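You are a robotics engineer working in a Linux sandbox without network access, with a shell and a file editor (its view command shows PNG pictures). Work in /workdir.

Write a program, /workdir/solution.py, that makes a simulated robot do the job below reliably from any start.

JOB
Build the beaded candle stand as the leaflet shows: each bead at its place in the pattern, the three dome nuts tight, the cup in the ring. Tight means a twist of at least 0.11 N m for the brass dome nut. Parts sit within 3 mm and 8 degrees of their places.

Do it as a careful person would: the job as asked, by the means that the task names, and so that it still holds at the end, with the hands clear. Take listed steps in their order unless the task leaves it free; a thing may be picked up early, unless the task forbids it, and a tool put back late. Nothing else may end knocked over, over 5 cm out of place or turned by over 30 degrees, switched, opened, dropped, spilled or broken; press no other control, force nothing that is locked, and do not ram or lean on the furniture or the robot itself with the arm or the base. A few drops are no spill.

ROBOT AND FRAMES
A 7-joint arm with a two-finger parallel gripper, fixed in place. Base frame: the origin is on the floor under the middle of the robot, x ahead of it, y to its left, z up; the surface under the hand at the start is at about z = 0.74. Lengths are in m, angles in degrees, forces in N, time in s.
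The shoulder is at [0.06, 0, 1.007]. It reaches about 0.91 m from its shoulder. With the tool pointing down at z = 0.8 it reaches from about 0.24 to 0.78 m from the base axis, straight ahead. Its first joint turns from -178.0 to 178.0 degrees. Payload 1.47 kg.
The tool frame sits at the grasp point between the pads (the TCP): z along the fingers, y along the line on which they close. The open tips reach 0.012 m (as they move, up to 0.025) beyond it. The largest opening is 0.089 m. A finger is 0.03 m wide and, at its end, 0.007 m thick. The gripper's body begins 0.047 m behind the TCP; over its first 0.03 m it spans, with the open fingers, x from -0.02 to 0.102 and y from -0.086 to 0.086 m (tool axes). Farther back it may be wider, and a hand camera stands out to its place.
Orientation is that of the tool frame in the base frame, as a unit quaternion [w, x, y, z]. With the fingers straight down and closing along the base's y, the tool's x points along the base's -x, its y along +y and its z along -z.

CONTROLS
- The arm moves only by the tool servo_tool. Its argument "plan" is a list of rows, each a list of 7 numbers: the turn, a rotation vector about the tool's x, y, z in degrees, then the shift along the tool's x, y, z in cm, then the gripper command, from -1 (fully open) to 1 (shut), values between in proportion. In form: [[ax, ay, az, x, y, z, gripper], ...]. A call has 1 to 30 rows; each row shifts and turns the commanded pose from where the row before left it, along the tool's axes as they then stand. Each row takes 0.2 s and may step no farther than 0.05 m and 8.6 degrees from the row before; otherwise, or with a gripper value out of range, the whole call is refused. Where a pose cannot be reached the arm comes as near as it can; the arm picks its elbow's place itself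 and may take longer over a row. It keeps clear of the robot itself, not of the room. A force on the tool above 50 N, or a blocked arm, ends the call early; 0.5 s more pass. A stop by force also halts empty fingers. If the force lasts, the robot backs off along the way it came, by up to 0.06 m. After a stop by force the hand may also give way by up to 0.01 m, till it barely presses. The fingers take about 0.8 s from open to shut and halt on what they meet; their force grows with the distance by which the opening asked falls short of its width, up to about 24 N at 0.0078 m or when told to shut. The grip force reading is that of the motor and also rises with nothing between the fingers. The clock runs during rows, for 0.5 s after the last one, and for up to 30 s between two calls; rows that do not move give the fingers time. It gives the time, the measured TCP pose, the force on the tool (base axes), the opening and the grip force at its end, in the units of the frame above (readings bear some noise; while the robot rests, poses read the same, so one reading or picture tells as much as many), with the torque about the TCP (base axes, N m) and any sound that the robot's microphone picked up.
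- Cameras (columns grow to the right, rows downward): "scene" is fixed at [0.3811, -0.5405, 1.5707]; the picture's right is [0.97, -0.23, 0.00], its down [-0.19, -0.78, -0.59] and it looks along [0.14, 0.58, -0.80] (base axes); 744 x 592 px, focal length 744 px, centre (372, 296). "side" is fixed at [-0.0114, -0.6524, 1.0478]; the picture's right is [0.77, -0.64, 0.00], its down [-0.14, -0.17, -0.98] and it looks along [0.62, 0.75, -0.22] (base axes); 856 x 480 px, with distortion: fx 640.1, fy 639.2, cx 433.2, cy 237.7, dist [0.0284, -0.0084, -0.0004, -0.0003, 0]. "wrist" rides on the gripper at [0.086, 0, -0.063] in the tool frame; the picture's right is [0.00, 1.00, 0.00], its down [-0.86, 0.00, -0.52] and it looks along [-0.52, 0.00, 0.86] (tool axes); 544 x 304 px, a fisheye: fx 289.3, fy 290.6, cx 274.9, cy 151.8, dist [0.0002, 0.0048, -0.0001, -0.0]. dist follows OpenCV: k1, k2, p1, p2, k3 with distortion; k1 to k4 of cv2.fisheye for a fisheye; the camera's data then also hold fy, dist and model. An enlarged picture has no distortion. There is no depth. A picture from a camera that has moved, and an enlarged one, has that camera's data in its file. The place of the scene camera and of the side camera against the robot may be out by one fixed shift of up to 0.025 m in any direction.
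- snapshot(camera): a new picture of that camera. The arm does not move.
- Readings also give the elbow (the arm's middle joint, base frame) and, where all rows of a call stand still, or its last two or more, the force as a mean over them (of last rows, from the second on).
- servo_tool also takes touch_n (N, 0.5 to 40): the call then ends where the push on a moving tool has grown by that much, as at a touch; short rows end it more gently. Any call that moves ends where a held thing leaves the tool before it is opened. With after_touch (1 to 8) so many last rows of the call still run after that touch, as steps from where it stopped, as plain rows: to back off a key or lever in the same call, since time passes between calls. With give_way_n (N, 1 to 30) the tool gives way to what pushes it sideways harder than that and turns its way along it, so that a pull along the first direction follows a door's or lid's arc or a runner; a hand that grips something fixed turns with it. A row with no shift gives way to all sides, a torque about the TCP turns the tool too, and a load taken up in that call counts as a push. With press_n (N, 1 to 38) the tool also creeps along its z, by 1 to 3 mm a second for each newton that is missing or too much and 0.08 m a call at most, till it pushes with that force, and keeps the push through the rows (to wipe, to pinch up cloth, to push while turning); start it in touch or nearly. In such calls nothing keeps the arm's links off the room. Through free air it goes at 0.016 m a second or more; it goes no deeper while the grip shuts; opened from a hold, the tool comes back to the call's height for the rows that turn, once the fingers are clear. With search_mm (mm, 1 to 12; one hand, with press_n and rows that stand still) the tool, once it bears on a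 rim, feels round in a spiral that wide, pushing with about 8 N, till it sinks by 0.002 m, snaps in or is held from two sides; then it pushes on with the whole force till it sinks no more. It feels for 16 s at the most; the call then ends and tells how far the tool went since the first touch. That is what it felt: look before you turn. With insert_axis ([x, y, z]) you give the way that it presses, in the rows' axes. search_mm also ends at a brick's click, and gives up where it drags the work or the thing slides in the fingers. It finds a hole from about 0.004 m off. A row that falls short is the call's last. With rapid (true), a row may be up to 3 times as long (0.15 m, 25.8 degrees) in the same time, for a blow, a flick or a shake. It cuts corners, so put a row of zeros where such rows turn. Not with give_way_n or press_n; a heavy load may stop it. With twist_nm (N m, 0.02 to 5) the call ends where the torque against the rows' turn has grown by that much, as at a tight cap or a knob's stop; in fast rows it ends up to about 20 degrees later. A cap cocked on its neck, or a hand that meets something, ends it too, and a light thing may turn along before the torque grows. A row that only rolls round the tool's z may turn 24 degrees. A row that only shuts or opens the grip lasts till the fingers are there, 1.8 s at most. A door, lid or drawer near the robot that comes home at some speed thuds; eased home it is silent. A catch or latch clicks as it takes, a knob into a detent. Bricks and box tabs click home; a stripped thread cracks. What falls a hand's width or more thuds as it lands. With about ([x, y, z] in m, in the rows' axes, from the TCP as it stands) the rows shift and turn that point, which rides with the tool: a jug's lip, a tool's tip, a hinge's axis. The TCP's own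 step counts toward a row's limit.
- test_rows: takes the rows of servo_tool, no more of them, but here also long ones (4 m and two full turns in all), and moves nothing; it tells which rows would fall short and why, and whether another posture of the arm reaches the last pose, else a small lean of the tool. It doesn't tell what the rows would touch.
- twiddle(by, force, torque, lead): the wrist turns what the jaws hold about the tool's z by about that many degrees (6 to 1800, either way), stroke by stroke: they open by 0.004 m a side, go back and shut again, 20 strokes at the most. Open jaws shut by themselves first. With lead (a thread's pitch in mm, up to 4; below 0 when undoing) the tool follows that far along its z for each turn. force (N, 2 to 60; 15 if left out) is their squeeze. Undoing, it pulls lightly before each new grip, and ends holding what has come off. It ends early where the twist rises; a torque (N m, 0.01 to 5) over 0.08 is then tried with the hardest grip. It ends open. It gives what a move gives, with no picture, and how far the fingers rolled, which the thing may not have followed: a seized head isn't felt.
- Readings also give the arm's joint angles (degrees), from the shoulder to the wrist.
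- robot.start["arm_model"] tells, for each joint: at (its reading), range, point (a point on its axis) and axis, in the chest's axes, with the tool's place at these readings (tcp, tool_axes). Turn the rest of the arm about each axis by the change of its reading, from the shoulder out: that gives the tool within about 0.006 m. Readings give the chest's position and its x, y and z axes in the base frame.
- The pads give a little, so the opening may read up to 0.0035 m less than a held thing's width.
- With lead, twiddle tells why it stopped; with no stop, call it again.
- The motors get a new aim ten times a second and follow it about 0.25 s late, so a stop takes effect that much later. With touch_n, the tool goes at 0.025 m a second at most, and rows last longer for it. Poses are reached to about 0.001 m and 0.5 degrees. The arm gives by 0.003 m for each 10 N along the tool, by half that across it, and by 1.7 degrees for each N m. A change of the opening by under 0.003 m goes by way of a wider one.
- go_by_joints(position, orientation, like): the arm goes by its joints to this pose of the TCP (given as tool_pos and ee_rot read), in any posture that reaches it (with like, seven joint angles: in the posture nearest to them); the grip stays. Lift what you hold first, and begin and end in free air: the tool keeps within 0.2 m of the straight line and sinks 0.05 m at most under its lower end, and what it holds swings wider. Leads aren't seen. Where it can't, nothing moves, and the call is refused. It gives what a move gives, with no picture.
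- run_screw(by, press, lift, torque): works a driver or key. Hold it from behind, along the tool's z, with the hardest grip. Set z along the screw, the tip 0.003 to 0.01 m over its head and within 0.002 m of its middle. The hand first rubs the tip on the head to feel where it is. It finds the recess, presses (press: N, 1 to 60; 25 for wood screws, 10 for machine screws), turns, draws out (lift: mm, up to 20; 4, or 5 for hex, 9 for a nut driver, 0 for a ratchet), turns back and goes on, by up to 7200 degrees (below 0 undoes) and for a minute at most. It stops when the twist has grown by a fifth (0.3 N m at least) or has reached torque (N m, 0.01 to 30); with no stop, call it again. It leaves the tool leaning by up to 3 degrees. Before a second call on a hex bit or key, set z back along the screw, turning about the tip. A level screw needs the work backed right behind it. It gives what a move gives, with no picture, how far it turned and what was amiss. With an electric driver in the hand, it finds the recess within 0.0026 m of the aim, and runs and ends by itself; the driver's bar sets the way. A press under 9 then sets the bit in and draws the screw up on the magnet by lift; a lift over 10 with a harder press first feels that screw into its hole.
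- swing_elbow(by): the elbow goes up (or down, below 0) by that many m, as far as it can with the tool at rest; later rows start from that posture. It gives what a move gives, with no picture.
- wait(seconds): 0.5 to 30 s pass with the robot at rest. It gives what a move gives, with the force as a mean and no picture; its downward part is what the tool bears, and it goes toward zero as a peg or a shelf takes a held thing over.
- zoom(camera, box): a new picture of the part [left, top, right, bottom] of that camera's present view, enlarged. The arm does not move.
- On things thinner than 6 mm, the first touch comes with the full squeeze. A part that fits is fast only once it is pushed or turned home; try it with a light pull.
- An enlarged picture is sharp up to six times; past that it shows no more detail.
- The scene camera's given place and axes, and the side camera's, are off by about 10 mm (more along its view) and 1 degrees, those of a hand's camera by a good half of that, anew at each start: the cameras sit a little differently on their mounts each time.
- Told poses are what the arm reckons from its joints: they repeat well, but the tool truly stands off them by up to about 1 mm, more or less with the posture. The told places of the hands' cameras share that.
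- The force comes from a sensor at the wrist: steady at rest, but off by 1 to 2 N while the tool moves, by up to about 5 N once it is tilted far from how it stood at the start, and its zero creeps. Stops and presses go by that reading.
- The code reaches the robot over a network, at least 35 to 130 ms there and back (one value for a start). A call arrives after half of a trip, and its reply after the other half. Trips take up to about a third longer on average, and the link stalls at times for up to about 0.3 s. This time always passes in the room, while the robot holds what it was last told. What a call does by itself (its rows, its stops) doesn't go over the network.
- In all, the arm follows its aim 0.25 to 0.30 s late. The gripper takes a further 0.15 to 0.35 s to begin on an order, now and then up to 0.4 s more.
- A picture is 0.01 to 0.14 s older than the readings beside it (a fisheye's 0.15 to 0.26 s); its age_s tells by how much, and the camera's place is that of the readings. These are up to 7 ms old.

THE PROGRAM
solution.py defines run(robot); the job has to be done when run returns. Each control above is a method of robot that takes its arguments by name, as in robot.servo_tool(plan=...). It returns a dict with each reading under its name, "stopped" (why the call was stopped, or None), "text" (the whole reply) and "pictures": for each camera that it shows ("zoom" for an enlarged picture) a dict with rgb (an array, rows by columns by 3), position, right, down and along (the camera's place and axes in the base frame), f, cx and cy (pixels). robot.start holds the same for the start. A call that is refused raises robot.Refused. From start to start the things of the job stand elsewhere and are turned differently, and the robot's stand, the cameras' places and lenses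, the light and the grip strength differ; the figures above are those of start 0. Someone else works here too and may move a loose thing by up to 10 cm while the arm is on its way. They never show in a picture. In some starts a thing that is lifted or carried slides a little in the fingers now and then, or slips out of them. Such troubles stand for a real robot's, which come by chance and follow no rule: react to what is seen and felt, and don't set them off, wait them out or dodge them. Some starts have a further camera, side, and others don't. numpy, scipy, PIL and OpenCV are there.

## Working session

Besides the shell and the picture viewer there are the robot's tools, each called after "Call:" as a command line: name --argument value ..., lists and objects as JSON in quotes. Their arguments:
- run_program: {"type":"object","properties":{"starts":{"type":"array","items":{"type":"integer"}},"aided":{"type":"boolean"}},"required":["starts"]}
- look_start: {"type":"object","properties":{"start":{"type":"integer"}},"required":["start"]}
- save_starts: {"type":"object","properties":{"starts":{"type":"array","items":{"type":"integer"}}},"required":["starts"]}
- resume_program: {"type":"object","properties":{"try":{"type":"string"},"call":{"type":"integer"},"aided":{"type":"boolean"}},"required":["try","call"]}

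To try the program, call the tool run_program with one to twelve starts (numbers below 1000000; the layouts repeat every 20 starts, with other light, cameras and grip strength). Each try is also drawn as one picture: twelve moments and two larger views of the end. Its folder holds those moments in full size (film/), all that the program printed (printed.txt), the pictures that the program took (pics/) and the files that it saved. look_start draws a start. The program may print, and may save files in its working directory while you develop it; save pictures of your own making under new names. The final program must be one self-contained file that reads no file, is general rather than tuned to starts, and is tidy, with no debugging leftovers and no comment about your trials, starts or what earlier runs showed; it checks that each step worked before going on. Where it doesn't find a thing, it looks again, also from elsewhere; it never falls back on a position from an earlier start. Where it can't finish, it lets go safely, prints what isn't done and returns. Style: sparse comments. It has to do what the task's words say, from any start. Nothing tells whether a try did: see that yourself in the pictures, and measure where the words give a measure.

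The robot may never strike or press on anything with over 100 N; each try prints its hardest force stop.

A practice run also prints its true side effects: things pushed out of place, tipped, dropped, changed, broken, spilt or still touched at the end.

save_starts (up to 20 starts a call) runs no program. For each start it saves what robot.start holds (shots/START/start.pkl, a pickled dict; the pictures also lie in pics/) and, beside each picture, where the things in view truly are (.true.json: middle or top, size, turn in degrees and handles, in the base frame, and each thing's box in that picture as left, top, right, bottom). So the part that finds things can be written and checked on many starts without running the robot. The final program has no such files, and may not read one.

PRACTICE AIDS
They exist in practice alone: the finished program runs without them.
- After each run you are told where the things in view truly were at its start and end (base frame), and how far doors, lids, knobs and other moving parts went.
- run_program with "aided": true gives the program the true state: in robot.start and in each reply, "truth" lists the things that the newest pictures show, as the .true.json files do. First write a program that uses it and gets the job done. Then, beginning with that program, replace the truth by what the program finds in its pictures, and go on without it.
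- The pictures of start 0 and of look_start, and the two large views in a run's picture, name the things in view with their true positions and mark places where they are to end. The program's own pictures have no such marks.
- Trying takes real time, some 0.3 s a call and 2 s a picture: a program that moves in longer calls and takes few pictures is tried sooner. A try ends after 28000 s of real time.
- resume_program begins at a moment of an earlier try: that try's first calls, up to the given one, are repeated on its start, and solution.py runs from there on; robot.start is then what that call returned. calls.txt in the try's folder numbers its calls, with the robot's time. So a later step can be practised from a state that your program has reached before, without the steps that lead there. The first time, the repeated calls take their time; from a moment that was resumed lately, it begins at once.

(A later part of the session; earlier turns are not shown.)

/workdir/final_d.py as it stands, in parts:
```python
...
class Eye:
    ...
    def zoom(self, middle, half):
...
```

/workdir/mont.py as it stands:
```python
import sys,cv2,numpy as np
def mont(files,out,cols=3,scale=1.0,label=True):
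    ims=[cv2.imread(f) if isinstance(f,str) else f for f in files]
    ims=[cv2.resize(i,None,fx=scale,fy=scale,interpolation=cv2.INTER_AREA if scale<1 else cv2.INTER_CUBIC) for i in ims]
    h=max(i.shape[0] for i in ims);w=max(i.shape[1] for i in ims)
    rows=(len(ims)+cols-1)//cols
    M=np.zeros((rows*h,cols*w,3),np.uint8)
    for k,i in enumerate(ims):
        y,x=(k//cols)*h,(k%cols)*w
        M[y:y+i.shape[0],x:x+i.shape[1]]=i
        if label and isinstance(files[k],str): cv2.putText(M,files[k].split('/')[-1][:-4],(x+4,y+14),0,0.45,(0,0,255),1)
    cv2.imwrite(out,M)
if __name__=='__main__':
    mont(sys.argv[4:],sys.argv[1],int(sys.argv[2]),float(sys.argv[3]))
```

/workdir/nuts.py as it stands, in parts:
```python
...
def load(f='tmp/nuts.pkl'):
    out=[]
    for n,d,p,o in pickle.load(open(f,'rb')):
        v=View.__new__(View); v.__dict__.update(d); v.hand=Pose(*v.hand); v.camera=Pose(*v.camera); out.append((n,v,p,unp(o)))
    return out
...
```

Call:
run_program --starts '[89,90,91,92,93,94,95,96,97,98,99,100]'

```text
start 89: the program ran to its end; ended at 1220 s after 524 calls; force stops 0; side effects: none; picture: runs/043_start89/film.png
truly, at the start (base frame, m): brown wooden bead middle [0.805, 0.11, 0.757], turned -79.0 degrees; brown wooden bead middle [0.574, 0.185, 0.757], turned -90.0 degrees; brown wooden bead middle [0.682, 0.185, 0.757], turned -90.0 degrees; red round bead middle [0.595, 0.134, 0.757], turned 67.0 degrees; yellow round bead middle [0.432, 0.216, 0.749], turned -27.0 degrees; blue round bead middle [0.618, 0.341, 0.749], turned -97.0 degrees; blue round bead middle [0.701, 0.362, 0.749], turned 6.0 degrees; red round bead middle [0.79, 0.185, 0.757], turned -90.0 degrees; yellow round bead middle [0.488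, 0.059, 0.749], turned -174.0 degrees; yellow round bead middle [0.628, 0.185, 0.757], turned -90.0 degrees; blue round bead middle [0.79, 0.242, 0.757], turned -90.0 degrees; red round bead middle [0.739, 0.103, 0.757], turned 111.0 degrees; white faceted bead middle [0.688, 0.118, 0.757], turned 106.0 degrees; white faceted bead middle [0.736, 0.185, 0.757], turned -90.0 degrees; white faceted bead middle [0.698, 0.248, 0.757], turned 121.0 degrees; wooden top ring middle [0.737, -0.24, 0.762], turned -92.0 degrees
truly, at the end (base frame, m): brown wooden bead middle [0.709, -0.02, 0.768], turned 112.0 degrees; brown wooden bead middle [0.632, -0.065, 0.768], turned -75.0 degrees; brown wooden bead middle [0.631, 0.025, 0.768], turned -31.0 degrees; red round bead middle [0.709, -0.019, 0.786], turned 12.0 degrees; yellow round bead middle [0.631, 0.025, 0.786], turned 34.0 degrees; blue round bead middle [0.631, 0.025, 0.822], turned -6.0 degrees; blue round bead middle [0.709, -0.02, 0.804], turned 86.0 degrees; red round bead middle [0.631, -0.065, 0.822], turned -90.0 degrees; yellow round bead middle [0.631, -0.065, 0.804], turned -171.0 degrees; yellow round bead middle [0.709, -0.019, 0.822], turned -90.0 degrees; blue round bead middle [0.631, -0.065, 0.786], turned -104.0 degrees; red round bead middle [0.631, 0.025, 0.804], turned 19.0 degrees; white faceted bead middle [0.631, -0.065, 0.84], turned 15.0 degrees; white faceted bead middle [0.709, -0.019, 0.84], turned -90.0 degrees; white faceted bead middle [0.63, 0.025, 0.84], turned -148.0 degrees; wooden top ring middle [0.657, -0.02, 0.853], turned -90.0 degrees
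The stand is built.

start 90: the program ran to its end; ended at 1412 s after 582 calls; force stops 0; side effects: none; picture: runs/043_start90/film.png
truly, at the start (base frame, m): brown wooden bead middle [0.756, 0.128, 0.757], turned 165.0 degrees; brown wooden bead middle [0.4, 0.149, 0.749], turned -129.0 degrees; brown wooden bead middle [0.632, 0.185, 0.757], turned -90.0 degrees; red round bead middle [0.578, 0.102, 0.757], turned 179.0 degrees; yellow round bead middle [0.511, 0.325, 0.749], turned -81.0 degrees; blue round bead middle [0.543, 0.306, 0.751], turned 6.0 degrees; blue round bead middle [0.686, 0.242, 0.757], turned -90.0 degrees; red round bead middle [0.74, 0.185, 0.757], turned -90.0 degrees; yellow round bead middle [0.524, 0.128, 0.757], turned -90.0 degrees; yellow round bead middle [0.601, 0.226, 0.757], turned 34.0 degrees; blue round bead middle [0.776, 0.338, 0.749], turned -123.0 degrees; red round bead middle [0.678, 0.109, 0.757], turned 96.0 degrees; white faceted bead middle [0.632, 0.128, 0.757], turned -90.0 degrees; white faceted bead middle [0.686, 0.185, 0.757], turned -90.0 degrees; white faceted bead middle [0.714, 0.323, 0.749], turned 46.0 degrees; wooden top ring middle [0.692, -0.22, 0.762], turned -90.0 degrees
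truly, at the end (base frame, m): brown wooden bead middle [0.659, -0.019, 0.768], turned -16.0 degrees; brown wooden bead middle [0.582, -0.067, 0.768], turned -17.0 degrees; brown wooden bead middle [0.581, 0.024, 0.768], turned -83.0 degrees; red round bead middle [0.66, -0.02, 0.786], turned -73.0 degrees; blue round bead middle [0.581, 0.025, 0.822], turned -177.0 degrees; blue round bead middle [0.582, -0.067, 0.786], turned 127.0 degrees; red round bead middle [0.583, -0.066, 0.822], turned 102.0 degrees; yellow round bead middle [0.581, 0.024, 0.786], turned -90.0 degrees; yellow round bead middle [0.583, -0.066, 0.804], turned 35.0 degrees; blue round bead middle [0.66, -0.02, 0.804], turned -42.0 degrees; red round bead middle [0.581, 0.024, 0.804], turned 13.0 degrees; white faceted bead middle [0.583, -0.066, 0.84], turned -160.0 degrees; white faceted bead middle [0.581, 0.024, 0.84], turned -78.0 degrees; white faceted bead middle [0.66, -0.02, 0.84], turned 147.0 degrees; wooden top ring middle [0.607, -0.021, 0.853], turned -89.0 degrees; brass candle cup middle [0.608, -0.021, 0.862], turned 1.0 degrees
blue bead on the front right rod: the part has shifted in the fingers
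red bead on the back rod: the part has shifted in the fingers
The stand is built.

start 91: the program ran to its end; ended at 1228 s after 496 calls; force stops 0; side effects: none; picture: runs/043_start91/film.png
truly, at the start (base frame, m): brown wooden bead middle [0.731, 0.067, 0.757], turned 151.0 degrees; brown wooden bead middle [0.43, 0.142, 0.749], turned -13.0 degrees; brown wooden bead middle [0.632, 0.135, 0.757], turned -90.0 degrees; red round bead middle [0.578, 0.078, 0.757], turned -90.0 degrees; yellow round bead middle [0.447, 0.182, 0.749], turned 102.0 degrees; blue round bead middle [0.578, 0.192, 0.757], turned -90.0 degrees; blue round bead middle [0.71, 0.213, 0.757], turned 47.0 degrees; red round bead middle [0.756, 0.165, 0.757], turned -132.0 degrees; yellow round bead middle [0.419, 0.086, 0.749], turned -163.0 degrees; yellow round bead middle [0.578, 0.135, 0.757], turned -90.0 degrees; blue round bead middle [0.74, 0.318, 0.749], turned 71.0 degrees; red round bead middle [0.675, 0.092, 0.757], turned 54.0 degrees; white faceted bead middle [0.622, 0.058, 0.757], turned -29.0 degrees; white faceted bead middle [0.686, 0.135, 0.757], turned -90.0 degrees; white faceted bead middle [0.561, 0.293, 0.749], turned -140.0 degrees; wooden top ring middle [0.692, -0.27, 0.762], turned -90.0 degrees
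truly, at the end (base frame, m): brown wooden bead middle [0.659, -0.07, 0.768], turned 52.0 degrees; brown wooden bead middle [0.581, -0.114, 0.768], turned -93.0 degrees; brown wooden bead middle [0.582, -0.024, 0.768], turned -91.0 degrees; red round bead middle [0.659, -0.07, 0.786], turned -34.0 degrees; yellow round bead middle [0.581, -0.114, 0.804], turned 101.0 degrees; blue round bead middle [0.581, -0.114, 0.786], turned 1.0 degrees; blue round bead middle [0.659, -0.07, 0.804], turned 136.0 degrees; red round bead middle [0.581, -0.114, 0.822], turned -168.0 degrees; yellow round bead middle [0.582, -0.024, 0.786], turned -167.0 degrees; yellow round bead middle [0.659, -0.07, 0.822], turned -91.0 degrees; blue round bead middle [0.582, -0.023, 0.822], turned 159.0 degrees; red round bead middle [0.582, -0.024, 0.804], turned 4.0 degrees; white faceted bead middle [0.581, -0.114, 0.84], turned -121.0 degrees; white faceted bead middle [0.582, -0.024, 0.84], turned -91.0 degrees; white faceted bead middle [0.659, -0.07, 0.84], turned -141.0 degrees; wooden top ring middle [0.608, -0.069, 0.853], turned -91.0 degrees
The stand is built.

start 92: the program ran to its end; ended at 1174 s after 496 calls; force stops 0; side effects: none; picture: runs/043_start92/film.png
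truly, at the start (base frame, m): brown wooden bead middle [0.74, 0.078, 0.757], turned -90.0 degrees; brown wooden bead middle [0.44, 0.038, 0.749], turned 47.0 degrees; brown wooden bead middle [0.617, 0.144, 0.757], turned 0.0 degrees; red round bead middle [0.578, 0.078, 0.757], turned -90.0 degrees; yellow round bead middle [0.346, 0.076, 0.749], turned -18.0 degrees; blue round bead middle [0.548, 0.189, 0.757], turned 2.0 degrees; blue round bead middle [0.686, 0.192, 0.757], turned -90.0 degrees; red round bead middle [0.762, 0.128, 0.757], turned 113.0 degrees; yellow round bead middle [0.524, 0.078, 0.757], turned -90.0 degrees; yellow round bead middle [0.562, 0.144, 0.757], turned 84.0 degrees; blue round bead middle [0.74, 0.192, 0.757], turned -90.0 degrees; red round bead middle [0.686, 0.078, 0.757], turned -90.0 degrees; white faceted bead middle [0.644, 0.057, 0.757], turned 46.0 degrees; white faceted bead middle [0.686, 0.135, 0.757], turned -90.0 degrees; white faceted bead middle [0.57, 0.304, 0.749], turned 158.0 degrees; wooden top ring middle [0.692, -0.27, 0.762], turned -90.0 degrees
truly, at the end (base frame, m): brown wooden bead middle [0.66, -0.071, 0.768], turned 180.0 degrees; brown wooden bead middle [0.582, -0.116, 0.768], turned 143.0 degrees; brown wooden bead middle [0.582, -0.026, 0.768], turned 1.0 degrees; red round bead middle [0.66, -0.071, 0.786], turned -148.0 degrees; yellow round bead middle [0.582, -0.025, 0.786], turned -17.0 degrees; blue round bead middle [0.582, -0.116, 0.786], turned 104.0 degrees; blue round bead middle [0.66, -0.071, 0.804], turned -4.0 degrees; red round bead middle [0.582, -0.116, 0.822], turned 115.0 degrees; yellow round bead middle [0.582, -0.115, 0.804], turned -90.0 degrees; yellow round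 bead middle [0.661, -0.071, 0.822], turned 83.0 degrees; blue round bead middle [0.582, -0.025, 0.822], turned 0.0 degrees; red round bead middle [0.582, -0.026, 0.804], turned -32.0 degrees; white faceted bead middle [0.582, -0.116, 0.84], turned -44.0 degrees; white faceted bead middle [0.582, -0.026, 0.84], turned -90.0 degrees; white faceted bead middle [0.66, -0.071, 0.84], turned 159.0 degrees; wooden top ring middle [0.608, -0.071, 0.853], turned -90.0 degrees
red bead on the front left rod: the part has shifted in the fingers
The stand is built.

start 93: the program ran to its end; ended at 1128 s after 451 calls; force stops 0; side effects: none; picture: runs/043_start93/film.png
truly, at the start (base frame, m): brown wooden bead middle [0.74, 0.028, 0.757], turned -90.0 degrees; brown wooden bead middle [0.524, 0.085, 0.757], turned -90.0 degrees; brown wooden bead middle [0.622, 0.11, 0.757], turned 11.0 degrees; red round bead middle [0.584, 0.023, 0.757], turned -104.0 degrees; yellow round bead middle [0.45, 0.151, 0.749], turned -86.0 degrees; blue round bead middle [0.569, 0.249, 0.749], turned 32.0 degrees; blue round bead middle [0.73, 0.24, 0.749], turned 59.0 degrees; red round bead middle [0.74, 0.085, 0.757], turned -90.0 degrees; yellow round bead middle [0.535, 0.026, 0.757], turned -1.0 degrees; yellow round bead middle [0.578, 0.085, 0.757], turned -90.0 degrees; blue round bead middle [0.74, 0.142, 0.757], turned -90.0 degrees; red round bead middle [0.686, 0.028, 0.757], turned -90.0 degrees; white faceted bead middle [0.632, 0.028, 0.757], turned -90.0 degrees; white faceted bead middle [0.686, 0.085, 0.757], turned -90.0 degrees; white faceted bead middle [0.636, 0.247, 0.749], turned 107.0 degrees; wooden top ring middle [0.683, -0.333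, 0.762], turned -88.0 degrees
truly, at the end (base frame, m): brown wooden bead middle [0.659, -0.12, 0.768], turned 1.0 degrees; brown wooden bead middle [0.581, -0.165, 0.768], turned -91.0 degrees; brown wooden bead middle [0.581, -0.075, 0.768], turned 14.0 degrees; red round bead middle [0.659, -0.121, 0.786], turned -100.0 degrees; yellow round bead middle [0.581, -0.075, 0.786], turned -85.0 degrees; blue round bead middle [0.659, -0.121, 0.804], turned 33.0 degrees; blue round bead middle [0.581, -0.075, 0.822], turned 169.0 degrees; red round bead middle [0.581, -0.165, 0.822], turned 179.0 degrees; yellow round bead middle [0.581, -0.165, 0.804], turned -73.0 degrees; yellow round bead middle [0.658, -0.12, 0.822], turned -90.0 degrees; blue round bead middle [0.581, -0.165, 0.786], turned -3.0 degrees; red round bead middle [0.581, -0.075, 0.804], turned -148.0 degrees; white faceted bead middle [0.58, -0.165, 0.84], turned -150.0 degrees; white faceted bead middle [0.581, -0.075, 0.84], turned -90.0 degrees; white faceted bead middle [0.659, -0.121, 0.84], turned 105.0 degrees; wooden top ring middle [0.607, -0.12, 0.853], turned -90.0 degrees
The stand is built.

start 94: the program ran to its end; ended at 1225 s after 481 calls; force stops 0; side effects: none; picture: runs/043_start94/film.png
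truly, at the start (base frame, m): brown wooden bead middle [0.761, 0.055, 0.758], turned -111.0 degrees; brown wooden bead middle [0.42, 0.121, 0.749], turned -174.0 degrees; brown wooden bead middle [0.665, 0.129, 0.757], turned 137.0 degrees; red round bead middle [0.588, 0.092, 0.757], turned 121.0 degrees; yellow round bead middle [0.449, 0.277, 0.749], turned 4.0 degrees; blue round bead middle [0.578, 0.192, 0.757], turned -90.0 degrees; blue round bead middle [0.669, 0.276, 0.749], turned -147.0 degrees; red round bead middle [0.74, 0.135, 0.757], turned -90.0 degrees; yellow round bead middle [0.537, 0.082, 0.757], turned -75.0 degrees; yellow round bead middle [0.578, 0.135, 0.757], turned -90.0 degrees; blue round bead middle [0.751, 0.201, 0.757], turned 32.0 degrees; red round bead middle [0.686, 0.078, 0.757], turned -90.0 degrees; white faceted bead middle [0.632, 0.078, 0.757], turned -90.0 degrees; white faceted bead middle [0.691, 0.175, 0.757], turned 41.0 degrees; white faceted bead middle [0.721, 0.261, 0.749], turned -1.0 degrees; wooden top ring middle [0.685, -0.282, 0.762], turned -89.0 degrees
truly, at the end (base frame, m): brown wooden bead middle [0.66, -0.07, 0.768], turned 87.0 degrees; brown wooden bead middle [0.582, -0.115, 0.768], turned 107.0 degrees; brown wooden bead middle [0.581, -0.025, 0.768], turned 142.0 degrees; red round bead middle [0.659, -0.07, 0.786], turned 168.0 degrees; yellow round bead middle [0.659, -0.07, 0.822], turned 6.0 degrees; blue round bead middle [0.582, -0.115, 0.786], turned -1.0 degrees; blue round bead middle [0.581, -0.025, 0.822], turned -145.0 degrees; red round bead middle [0.581, -0.115, 0.822], turned 100.0 degrees; yellow round bead middle [0.581, -0.025, 0.786], turned -82.0 degrees; yellow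 round bead middle [0.582, -0.115, 0.804], turned -89.0 degrees; blue round bead middle [0.659, -0.07, 0.804], turned -14.0 degrees; red round bead middle [0.581, -0.025, 0.804], turned -179.0 degrees; white faceted bead middle [0.581, -0.115, 0.84], turned -32.0 degrees; white faceted bead middle [0.581, -0.025, 0.84], turned 39.0 degrees; white faceted bead middle [0.659, -0.07, 0.84], turned 79.0 degrees; wooden top ring middle [0.607, -0.07, 0.853], turned -90.0 degrees
The stand is built.

start 95: the program ran to its end; ended at 1292 s after 552 calls; force stops 0; side effects: none; picture: runs/043_start95/film.png
truly, at the start (base frame, m): brown wooden bead middle [0.74, 0.128, 0.757], turned -90.0 degrees; brown wooden bead middle [0.537, 0.173, 0.757], turned 84.0 degrees; brown wooden bead middle [0.632, 0.185, 0.757], turned -90.0 degrees; red round bead middle [0.587, 0.143, 0.757], turned -47.0 degrees; yellow round bead middle [0.426, 0.227, 0.749], turned -153.0 degrees; blue round bead middle [0.53, 0.358, 0.749], turned -109.0 degrees; blue round bead middle [0.657, 0.226, 0.757], turned 112.0 degrees; red round bead middle [0.755, 0.184, 0.757], turned -155.0 degrees; yellow round bead middle [0.434, 0.127, 0.749], turned -90.0 degrees; yellow round bead middle [0.578, 0.185, 0.757], turned -90.0 degrees; blue round bead middle [0.732, 0.328, 0.749], turned 95.0 degrees; red round bead middle [0.699, 0.141, 0.757], turned -28.0 degrees; white faceted bead middle [0.632, 0.128, 0.757], turned -90.0 degrees; white faceted bead middle [0.686, 0.185, 0.757], turned -90.0 degrees; white faceted bead middle [0.615, 0.352, 0.749], turned -43.0 degrees; wooden top ring middle [0.693, -0.229, 0.762], turned -90.0 degrees
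truly, at the end (base frame, m): brown wooden bead middle [0.659, -0.02, 0.768], turned 105.0 degrees; brown wooden bead middle [0.582, -0.066, 0.768], turned 74.0 degrees; brown wooden bead middle [0.58, 0.024, 0.768], turned -134.0 degrees; red round bead middle [0.659, -0.019, 0.786], turned -34.0 degrees; yellow round bead middle [0.582, -0.066, 0.804], turned -151.0 degrees; blue round bead middle [0.659, -0.02, 0.804], turned -107.0 degrees; blue round bead middle [0.582, -0.066, 0.786], turned 115.0 degrees; red round bead middle [0.582, -0.066, 0.822], turned 33.0 degrees; yellow round bead middle [0.58, 0.024, 0.786], turned -89.0 degrees; yellow round bead middle [0.659, -0.02, 0.822], turned -89.0 degrees; blue round bead middle [0.58, 0.024, 0.822], turned -164.0 degrees; red round bead middle [0.58, 0.024, 0.804], turned 172.0 degrees; white faceted bead middle [0.581, -0.065, 0.84], turned -159.0 degrees; white faceted bead middle [0.58, 0.024, 0.84], turned -89.0 degrees; white faceted bead middle [0.659, -0.019, 0.84], turned -41.0 degrees; wooden top ring middle [0.607, -0.02, 0.853], turned -89.0 degrees
red bead on the back rod: the arm did not get there (stopped in row 1: the held thing left the tool; the commanded pose is now the measured one)
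white bead on the back rod: the arm did not get there (stopped in row 5: the held thing left the tool; the commanded pose is now the measured one)
The stand is built.

start 96: the program ran to its end; ended at 1340 s after 559 calls; force stops 0; side effects: none; picture: runs/043_start96/film.png
truly, at the start (base frame, m): brown wooden bead middle [0.79, 0.128, 0.757], turned -90.0 degrees; brown wooden bead middle [0.492, 0.169, 0.749], turned -127.0 degrees; brown wooden bead middle [0.682, 0.185, 0.757], turned -90.0 degrees; red round bead middle [0.628, 0.128, 0.757], turned -90.0 degrees; yellow round bead middle [0.419, 0.182, 0.749], turned 118.0 degrees; blue round bead middle [0.579, 0.247, 0.757], turned -179.0 degrees; blue round bead middle [0.736, 0.242, 0.757], turned -90.0 degrees; red round bead middle [0.78, 0.188, 0.757], turned 178.0 degrees; yellow round bead middle [0.475, 0.07, 0.749], turned -113.0 degrees; yellow round bead middle [0.622, 0.193, 0.757], turned -104.0 degrees; blue round bead middle [0.778, 0.316, 0.749], turned 14.0 degrees; red round bead middle [0.736, 0.128, 0.757], turned -90.0 degrees; white faceted bead middle [0.682, 0.128, 0.757], turned -90.0 degrees; white faceted bead middle [0.736, 0.185, 0.757], turned -90.0 degrees; white faceted bead middle [0.682, 0.242, 0.757], turned -90.0 degrees; wooden top ring middle [0.742, -0.22, 0.762], turned -90.0 degrees
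truly, at the end (base frame, m): brown wooden bead middle [0.709, -0.021, 0.768], turned -108.0 degrees; brown wooden bead middle [0.631, -0.064, 0.768], turned 148.0 degrees; brown wooden bead middle [0.632, 0.025, 0.768], turned -91.0 degrees; red round bead middle [0.71, -0.02, 0.786], turned -162.0 degrees; yellow round bead middle [0.632, 0.026, 0.786], turned 122.0 degrees; blue round bead middle [0.631, -0.065, 0.786], turned -93.0 degrees; blue round bead middle [0.709, -0.02, 0.804], turned -1.0 degrees; red round bead middle [0.631, -0.064, 0.822], turned 177.0 degrees; yellow round bead middle [0.631, -0.065, 0.804], turned -114.0 degrees; yellow round bead middle [0.709, -0.02, 0.822], turned -176.0 degrees; blue round bead middle [0.632, 0.025, 0.822], turned -74.0 degrees; red round bead middle [0.631, 0.026, 0.804], turned -14.0 degrees; white faceted bead middle [0.631, -0.064, 0.84], turned -161.0 degrees; white faceted bead middle [0.709, -0.02, 0.84], turned -149.0 degrees; white faceted bead middle [0.632, 0.026, 0.84], turned 59.0 degrees; wooden top ring middle [0.657, -0.019, 0.853], turned -91.0 degrees
blue bead on the front left rod: the arm did not get there (stopped in row 1: the held thing left the tool; the commanded pose is now the measured one)
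The stand is built.

start 97: the program ran to its end; ended at 1199 s after 477 calls; force stops 0; side effects: none; picture: runs/043_start97/film.png
truly, at the start (base frame, m): brown wooden bead middle [0.74, 0.128, 0.757], turned -90.0 degrees; brown wooden bead middle [0.427, 0.179, 0.749], turned 146.0 degrees; brown wooden bead middle [0.632, 0.185, 0.757], turned -90.0 degrees; red round bead middle [0.578, 0.128, 0.757], turned -90.0 degrees; yellow round bead middle [0.58, 0.333, 0.749], turned -114.0 degrees; blue round bead middle [0.578, 0.242, 0.757], turned -90.0 degrees; blue round bead middle [0.673, 0.34, 0.749], turned -176.0 degrees; red round bead middle [0.746, 0.201, 0.757], turned 4.0 degrees; yellow round bead middle [0.531, 0.141, 0.757], turned 47.0 degrees; yellow round bead middle [0.592, 0.176, 0.757], turned 42.0 degrees; blue round bead middle [0.801, 0.329, 0.749], turned -138.0 degrees; red round bead middle [0.675, 0.13, 0.757], turned -149.0 degrees; white faceted bead middle [0.626, 0.102, 0.757], turned -165.0 degrees; white faceted bead middle [0.686, 0.185, 0.757], turned -90.0 degrees; white faceted bead middle [0.645, 0.262, 0.757], turned 26.0 degrees; wooden top ring middle [0.692, -0.22, 0.762], turned -90.0 degrees
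truly, at the end (base frame, m): brown wooden bead middle [0.659, -0.02, 0.768], turned 104.0 degrees; brown wooden bead middle [0.582, -0.064, 0.768], turned -121.0 degrees; brown wooden bead middle [0.582, 0.025, 0.768], turned -31.0 degrees; red round bead middle [0.659, -0.019, 0.786], turned -175.0 degrees; yellow round bead middle [0.66, -0.019, 0.822], turned -24.0 degrees; blue round bead middle [0.582, -0.065, 0.786], turned 0.0 degrees; blue round bead middle [0.659, -0.02, 0.804], turned -84.0 degrees; red round bead middle [0.581, -0.065, 0.822], turned -168.0 degrees; yellow round bead middle [0.582, 0.026, 0.786], turned 107.0 degrees; yellow round bead middle [0.582, -0.064, 0.804], turned 41.0 degrees; blue round bead middle [0.582, 0.025, 0.822], turned -118.0 degrees; red round bead middle [0.582, 0.025, 0.804], turned 82.0 degrees; white faceted bead middle [0.581, -0.065, 0.84], turned -167.0 degrees; white faceted bead middle [0.659, -0.019, 0.84], turned -30.0 degrees; white faceted bead middle [0.581, 0.026, 0.84], turned 56.0 degrees; wooden top ring middle [0.607, -0.02, 0.853], turned -90.0 degrees
The stand is built.

start 98: the program ran to its end; ended at 1240 s after 514 calls; force stops 0; side effects: none; picture: runs/043_start98/film.png
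truly, at the start (base frame, m): brown wooden bead middle [0.74, 0.128, 0.757], turned -90.0 degrees; brown wooden bead middle [0.449, 0.18, 0.749], turned 1.0 degrees; brown wooden bead middle [0.632, 0.185, 0.757], turned -90.0 degrees; red round bead middle [0.569, 0.104, 0.757], turned -35.0 degrees; yellow round bead middle [0.453, 0.325, 0.749], turned 82.0 degrees; blue round bead middle [0.556, 0.234, 0.757], turned 165.0 degrees; blue round bead middle [0.763, 0.334, 0.749], turned -179.0 degrees; red round bead middle [0.74, 0.185, 0.757], turned -90.0 degrees; yellow round bead middle [0.507, 0.133, 0.757], turned 68.0 degrees; yellow round bead middle [0.578, 0.185, 0.757], turned -90.0 degrees; blue round bead middle [0.74, 0.242, 0.757], turned -90.0 degrees; red round bead middle [0.677, 0.1, 0.758], turned 45.0 degrees; white faceted bead middle [0.617, 0.112, 0.757], turned 83.0 degrees; white faceted bead middle [0.687, 0.203, 0.757], turned -152.0 degrees; white faceted bead middle [0.565, 0.35, 0.749], turned -49.0 degrees; wooden top ring middle [0.692, -0.22, 0.762], turned -90.0 degrees
truly, at the end (base frame, m): brown wooden bead middle [0.659, -0.02, 0.768], turned 104.0 degrees; brown wooden bead middle [0.581, -0.064, 0.768], turned -23.0 degrees; brown wooden bead middle [0.581, 0.025, 0.768], turned -91.0 degrees; red round bead middle [0.659, -0.02, 0.786], turned -124.0 degrees; yellow round bead middle [0.659, -0.02, 0.822], turned 81.0 degrees; blue round bead middle [0.581, -0.064, 0.786], turned 103.0 degrees; blue round bead middle [0.581, 0.026, 0.822], turned -160.0 degrees; red round bead middle [0.58, -0.064, 0.822], turned 41.0 degrees; yellow round bead middle [0.581, 0.026, 0.786], turned 70.0 degrees; yellow round bead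 middle [0.581, -0.064, 0.804], turned -152.0 degrees; blue round bead middle [0.659, -0.02, 0.804], turned -2.0 degrees; red round bead middle [0.581, 0.026, 0.804], turned 57.0 degrees; white faceted bead middle [0.58, -0.064, 0.84], turned -68.0 degrees; white faceted bead middle [0.581, 0.026, 0.84], turned -73.0 degrees; white faceted bead middle [0.658, -0.019, 0.84], turned -50.0 degrees; wooden top ring middle [0.606, -0.019, 0.853], turned -90.0 degrees
The stand is built.

start 99: the program ran to its end; ended at 1216 s after 489 calls; force stops 0; side effects: none; picture: runs/043_start99/film.png
truly, at the start (base frame, m): brown wooden bead middle [0.761, 0.133, 0.757], turned -124.0 degrees; brown wooden bead middle [0.332, 0.041, 0.749], turned -116.0 degrees; brown wooden bead middle [0.632, 0.185, 0.757], turned -90.0 degrees; red round bead middle [0.578, 0.141, 0.757], turned 82.0 degrees; yellow round bead middle [0.539, 0.298, 0.749], turned 129.0 degrees; blue round bead middle [0.578, 0.242, 0.757], turned -90.0 degrees; blue round bead middle [0.656, 0.268, 0.757], turned -7.0 degrees; red round bead middle [0.752, 0.211, 0.757], turned -171.0 degrees; yellow round bead middle [0.532, 0.111, 0.757], turned -123.0 degrees; yellow round bead middle [0.578, 0.185, 0.757], turned -90.0 degrees; blue round bead middle [0.727, 0.256, 0.757], turned -90.0 degrees; red round bead middle [0.686, 0.128, 0.757], turned -90.0 degrees; white faceted bead middle [0.632, 0.128, 0.757], turned -90.0 degrees; white faceted bead middle [0.686, 0.185, 0.757], turned -90.0 degrees; white faceted bead middle [0.606, 0.355, 0.749], turned -79.0 degrees; wooden top ring middle [0.692, -0.22, 0.762], turned -90.0 degrees
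truly, at the end (base frame, m): brown wooden bead middle [0.659, -0.022, 0.768], turned -125.0 degrees; brown wooden bead middle [0.581, -0.066, 0.768], turned -92.0 degrees; brown wooden bead middle [0.583, 0.024, 0.768], turned -92.0 degrees; red round bead middle [0.659, -0.022, 0.786], turned 11.0 degrees; yellow round bead middle [0.66, -0.021, 0.822], turned -142.0 degrees; blue round bead middle [0.581, -0.066, 0.786], turned -64.0 degrees; blue round bead middle [0.66, -0.022, 0.804], turned -8.0 degrees; red round bead middle [0.581, -0.066, 0.822], turned -43.0 degrees; yellow round bead middle [0.582, 0.025, 0.786], turned 144.0 degrees; yellow round bead middle [0.581, -0.066, 0.804], turned -150.0 degrees; blue round bead middle [0.582, 0.024, 0.822], turned -17.0 degrees; red round bead middle [0.583, 0.024, 0.804], turned -32.0 degrees; white faceted bead middle [0.581, -0.066, 0.84], turned 147.0 degrees; white faceted bead middle [0.582, 0.024, 0.84], turned -30.0 degrees; white faceted bead middle [0.66, -0.022, 0.84], turned -79.0 degrees; wooden top ring middle [0.608, -0.021, 0.853], turned -90.0 degrees
The stand is built.

start 100: the program ran to its end; ended at 1264 s after 539 calls; force stops 0; side effects: none; picture: runs/043_start100/film.png
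truly, at the start (base frame, m): brown wooden bead middle [0.79, 0.128, 0.757], turned -90.0 degrees; brown wooden bead middle [0.49, 0.112, 0.749], turned -55.0 degrees; brown wooden bead middle [0.682, 0.17, 0.757], turned -179.0 degrees; red round bead middle [0.632, 0.102, 0.757], turned 127.0 degrees; yellow round bead middle [0.434, 0.11, 0.749], turned -55.0 degrees; blue round bead middle [0.648, 0.361, 0.749], turned -157.0 degrees; blue round bead middle [0.719, 0.309, 0.749], turned 128.0 degrees; red round bead middle [0.79, 0.185, 0.757], turned -90.0 degrees; yellow round bead middle [0.574, 0.154, 0.757], turned 91.0 degrees; yellow round bead middle [0.627, 0.212, 0.757], turned 79.0 degrees; blue round bead middle [0.777, 0.259, 0.757], turned -179.0 degrees; red round bead middle [0.739, 0.102, 0.757], turned 67.0 degrees; white faceted bead middle [0.682, 0.128, 0.757], turned -90.0 degrees; white faceted bead middle [0.736, 0.185, 0.757], turned -90.0 degrees; white faceted bead middle [0.672, 0.27, 0.757], turned -170.0 degrees; wooden top ring middle [0.742, -0.22, 0.762], turned -90.0 degrees
truly, at the end (base frame, m): brown wooden bead middle [0.708, -0.02, 0.768], turned 106.0 degrees; brown wooden bead middle [0.63, -0.065, 0.768], turned 153.0 degrees; brown wooden bead middle [0.63, 0.025, 0.768], turned -104.0 degrees; red round bead middle [0.708, -0.02, 0.786], turned 31.0 degrees; yellow round bead middle [0.629, 0.025, 0.786], turned 8.0 degrees; blue round bead middle [0.707, -0.02, 0.804], turned -66.0 degrees; blue round bead middle [0.63, 0.025, 0.822], turned 158.0 degrees; red round bead middle [0.63, -0.065, 0.822], turned -150.0 degrees; yellow round bead middle [0.63, -0.065, 0.804], turned 31.0 degrees; yellow round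 bead middle [0.708, -0.02, 0.822], turned 79.0 degrees; blue round bead middle [0.63, -0.065, 0.786], turned -128.0 degrees; red round bead middle [0.63, 0.025, 0.804], turned -39.0 degrees; white faceted bead middle [0.63, -0.065, 0.84], turned 139.0 degrees; white faceted bead middle [0.708, -0.02, 0.84], turned -90.0 degrees; white faceted bead middle [0.63, 0.025, 0.84], turned -168.0 degrees; wooden top ring middle [0.656, -0.02, 0.853], turned -90.0 degrees
The stand is built.
```

```bash
cd /workdir; cmp solution.py final_d.py && cmp solution.py runs/043_start100/solution.py && echo same; grep -n "#" solution.py | grep -v "# ---" | cut -c1-130; python3 - <<'E'
import glob,cv2,numpy as np
from mont import mont
ims=[]
for s in range(89,101):
    f=sorted(glob.glob(f'runs/043_start{s}/pics/*zoom*.png'))[-1]
    a=cv2.resize(cv2.imread(f),(240,240),interpolation=cv2.INTER_AREA)
    b=cv2.imread(sorted(glob.glob(f'runs/043_start{s}/film/*.png'))[-1])[:,68:572]; b=cv2.resize(b,(302,240),interpolation=cv2.INTER_AREA)
    im=np.hstack([b,a]); cv2.putText(im,str(s),(5,20),0,.7,(0,0,255),2); ims.append(im)
mont(ims,'m043.png',3)
import json
out=[]
for f in sorted(glob.glob('runs/043_start90/pics/*zoom.json')):
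    j=json.load(open(f)); R=np.array([j['right'],j['down'],j['along']]); c=R@(np.array([.66,-.02,.83])-j['position'])
    if np.hypot(*c[:2])<.014 and c[2]<.25 and j['f']>900: out.append(f[:-4]+'png')
mont(out[-3:],'m90.png',3,.5)
E
```

```text
same
10:# The leaflet's steps 2 to 6, for the front right, front left and back rod.
99:# A convex piece whose outline shows as an edge. face is +-1 for a circle on a top or bottom face.
101:# depth: how far below the part's middle the finger tips go.
482:        # Its sides mirror the dark fingers, so its size tells nothing of its distance.
812:        # Rows are relative, so the reckoned pose is kept near the measured one.
865:        # The camera's axes are told with more digits than the tool's.
884:# How much it counts against a grasp that the part is so many mm off the pads' middle.
1105:    # A nut that would topple back is first laid on its side.
1114:# Rounds of looks, counted from the middle of the work: how far ahead, and how far to either side.
```

View /workdir/m043.png

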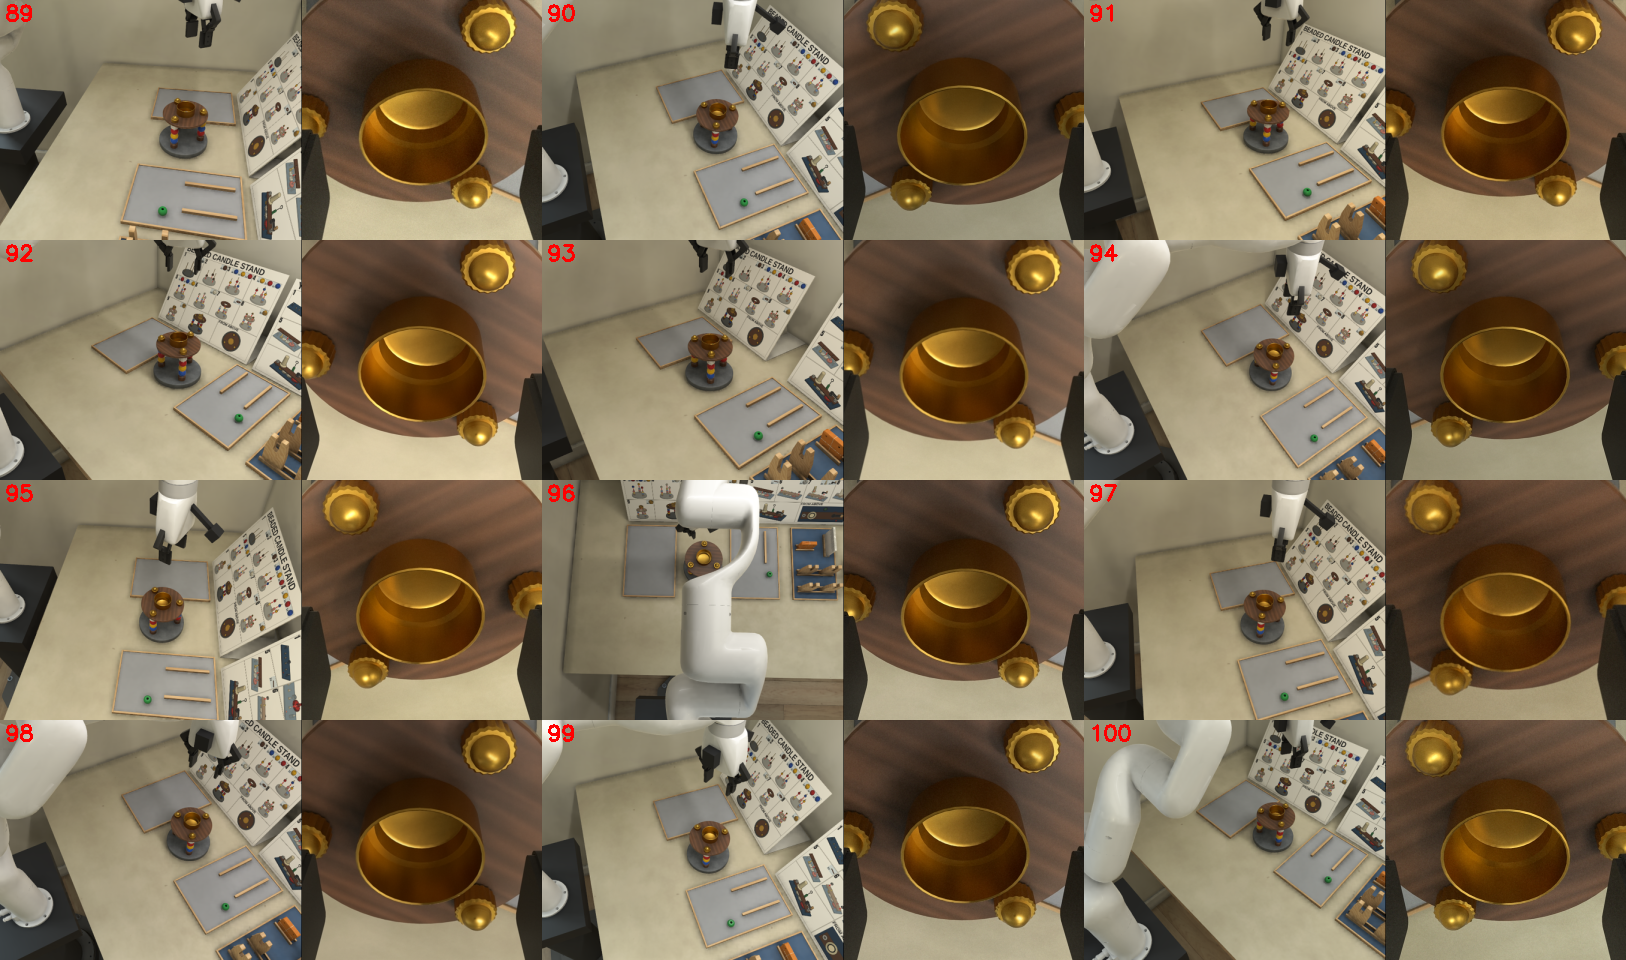

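View /workdir/m90.png

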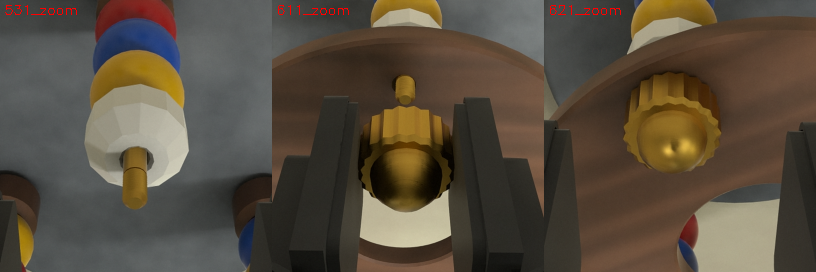

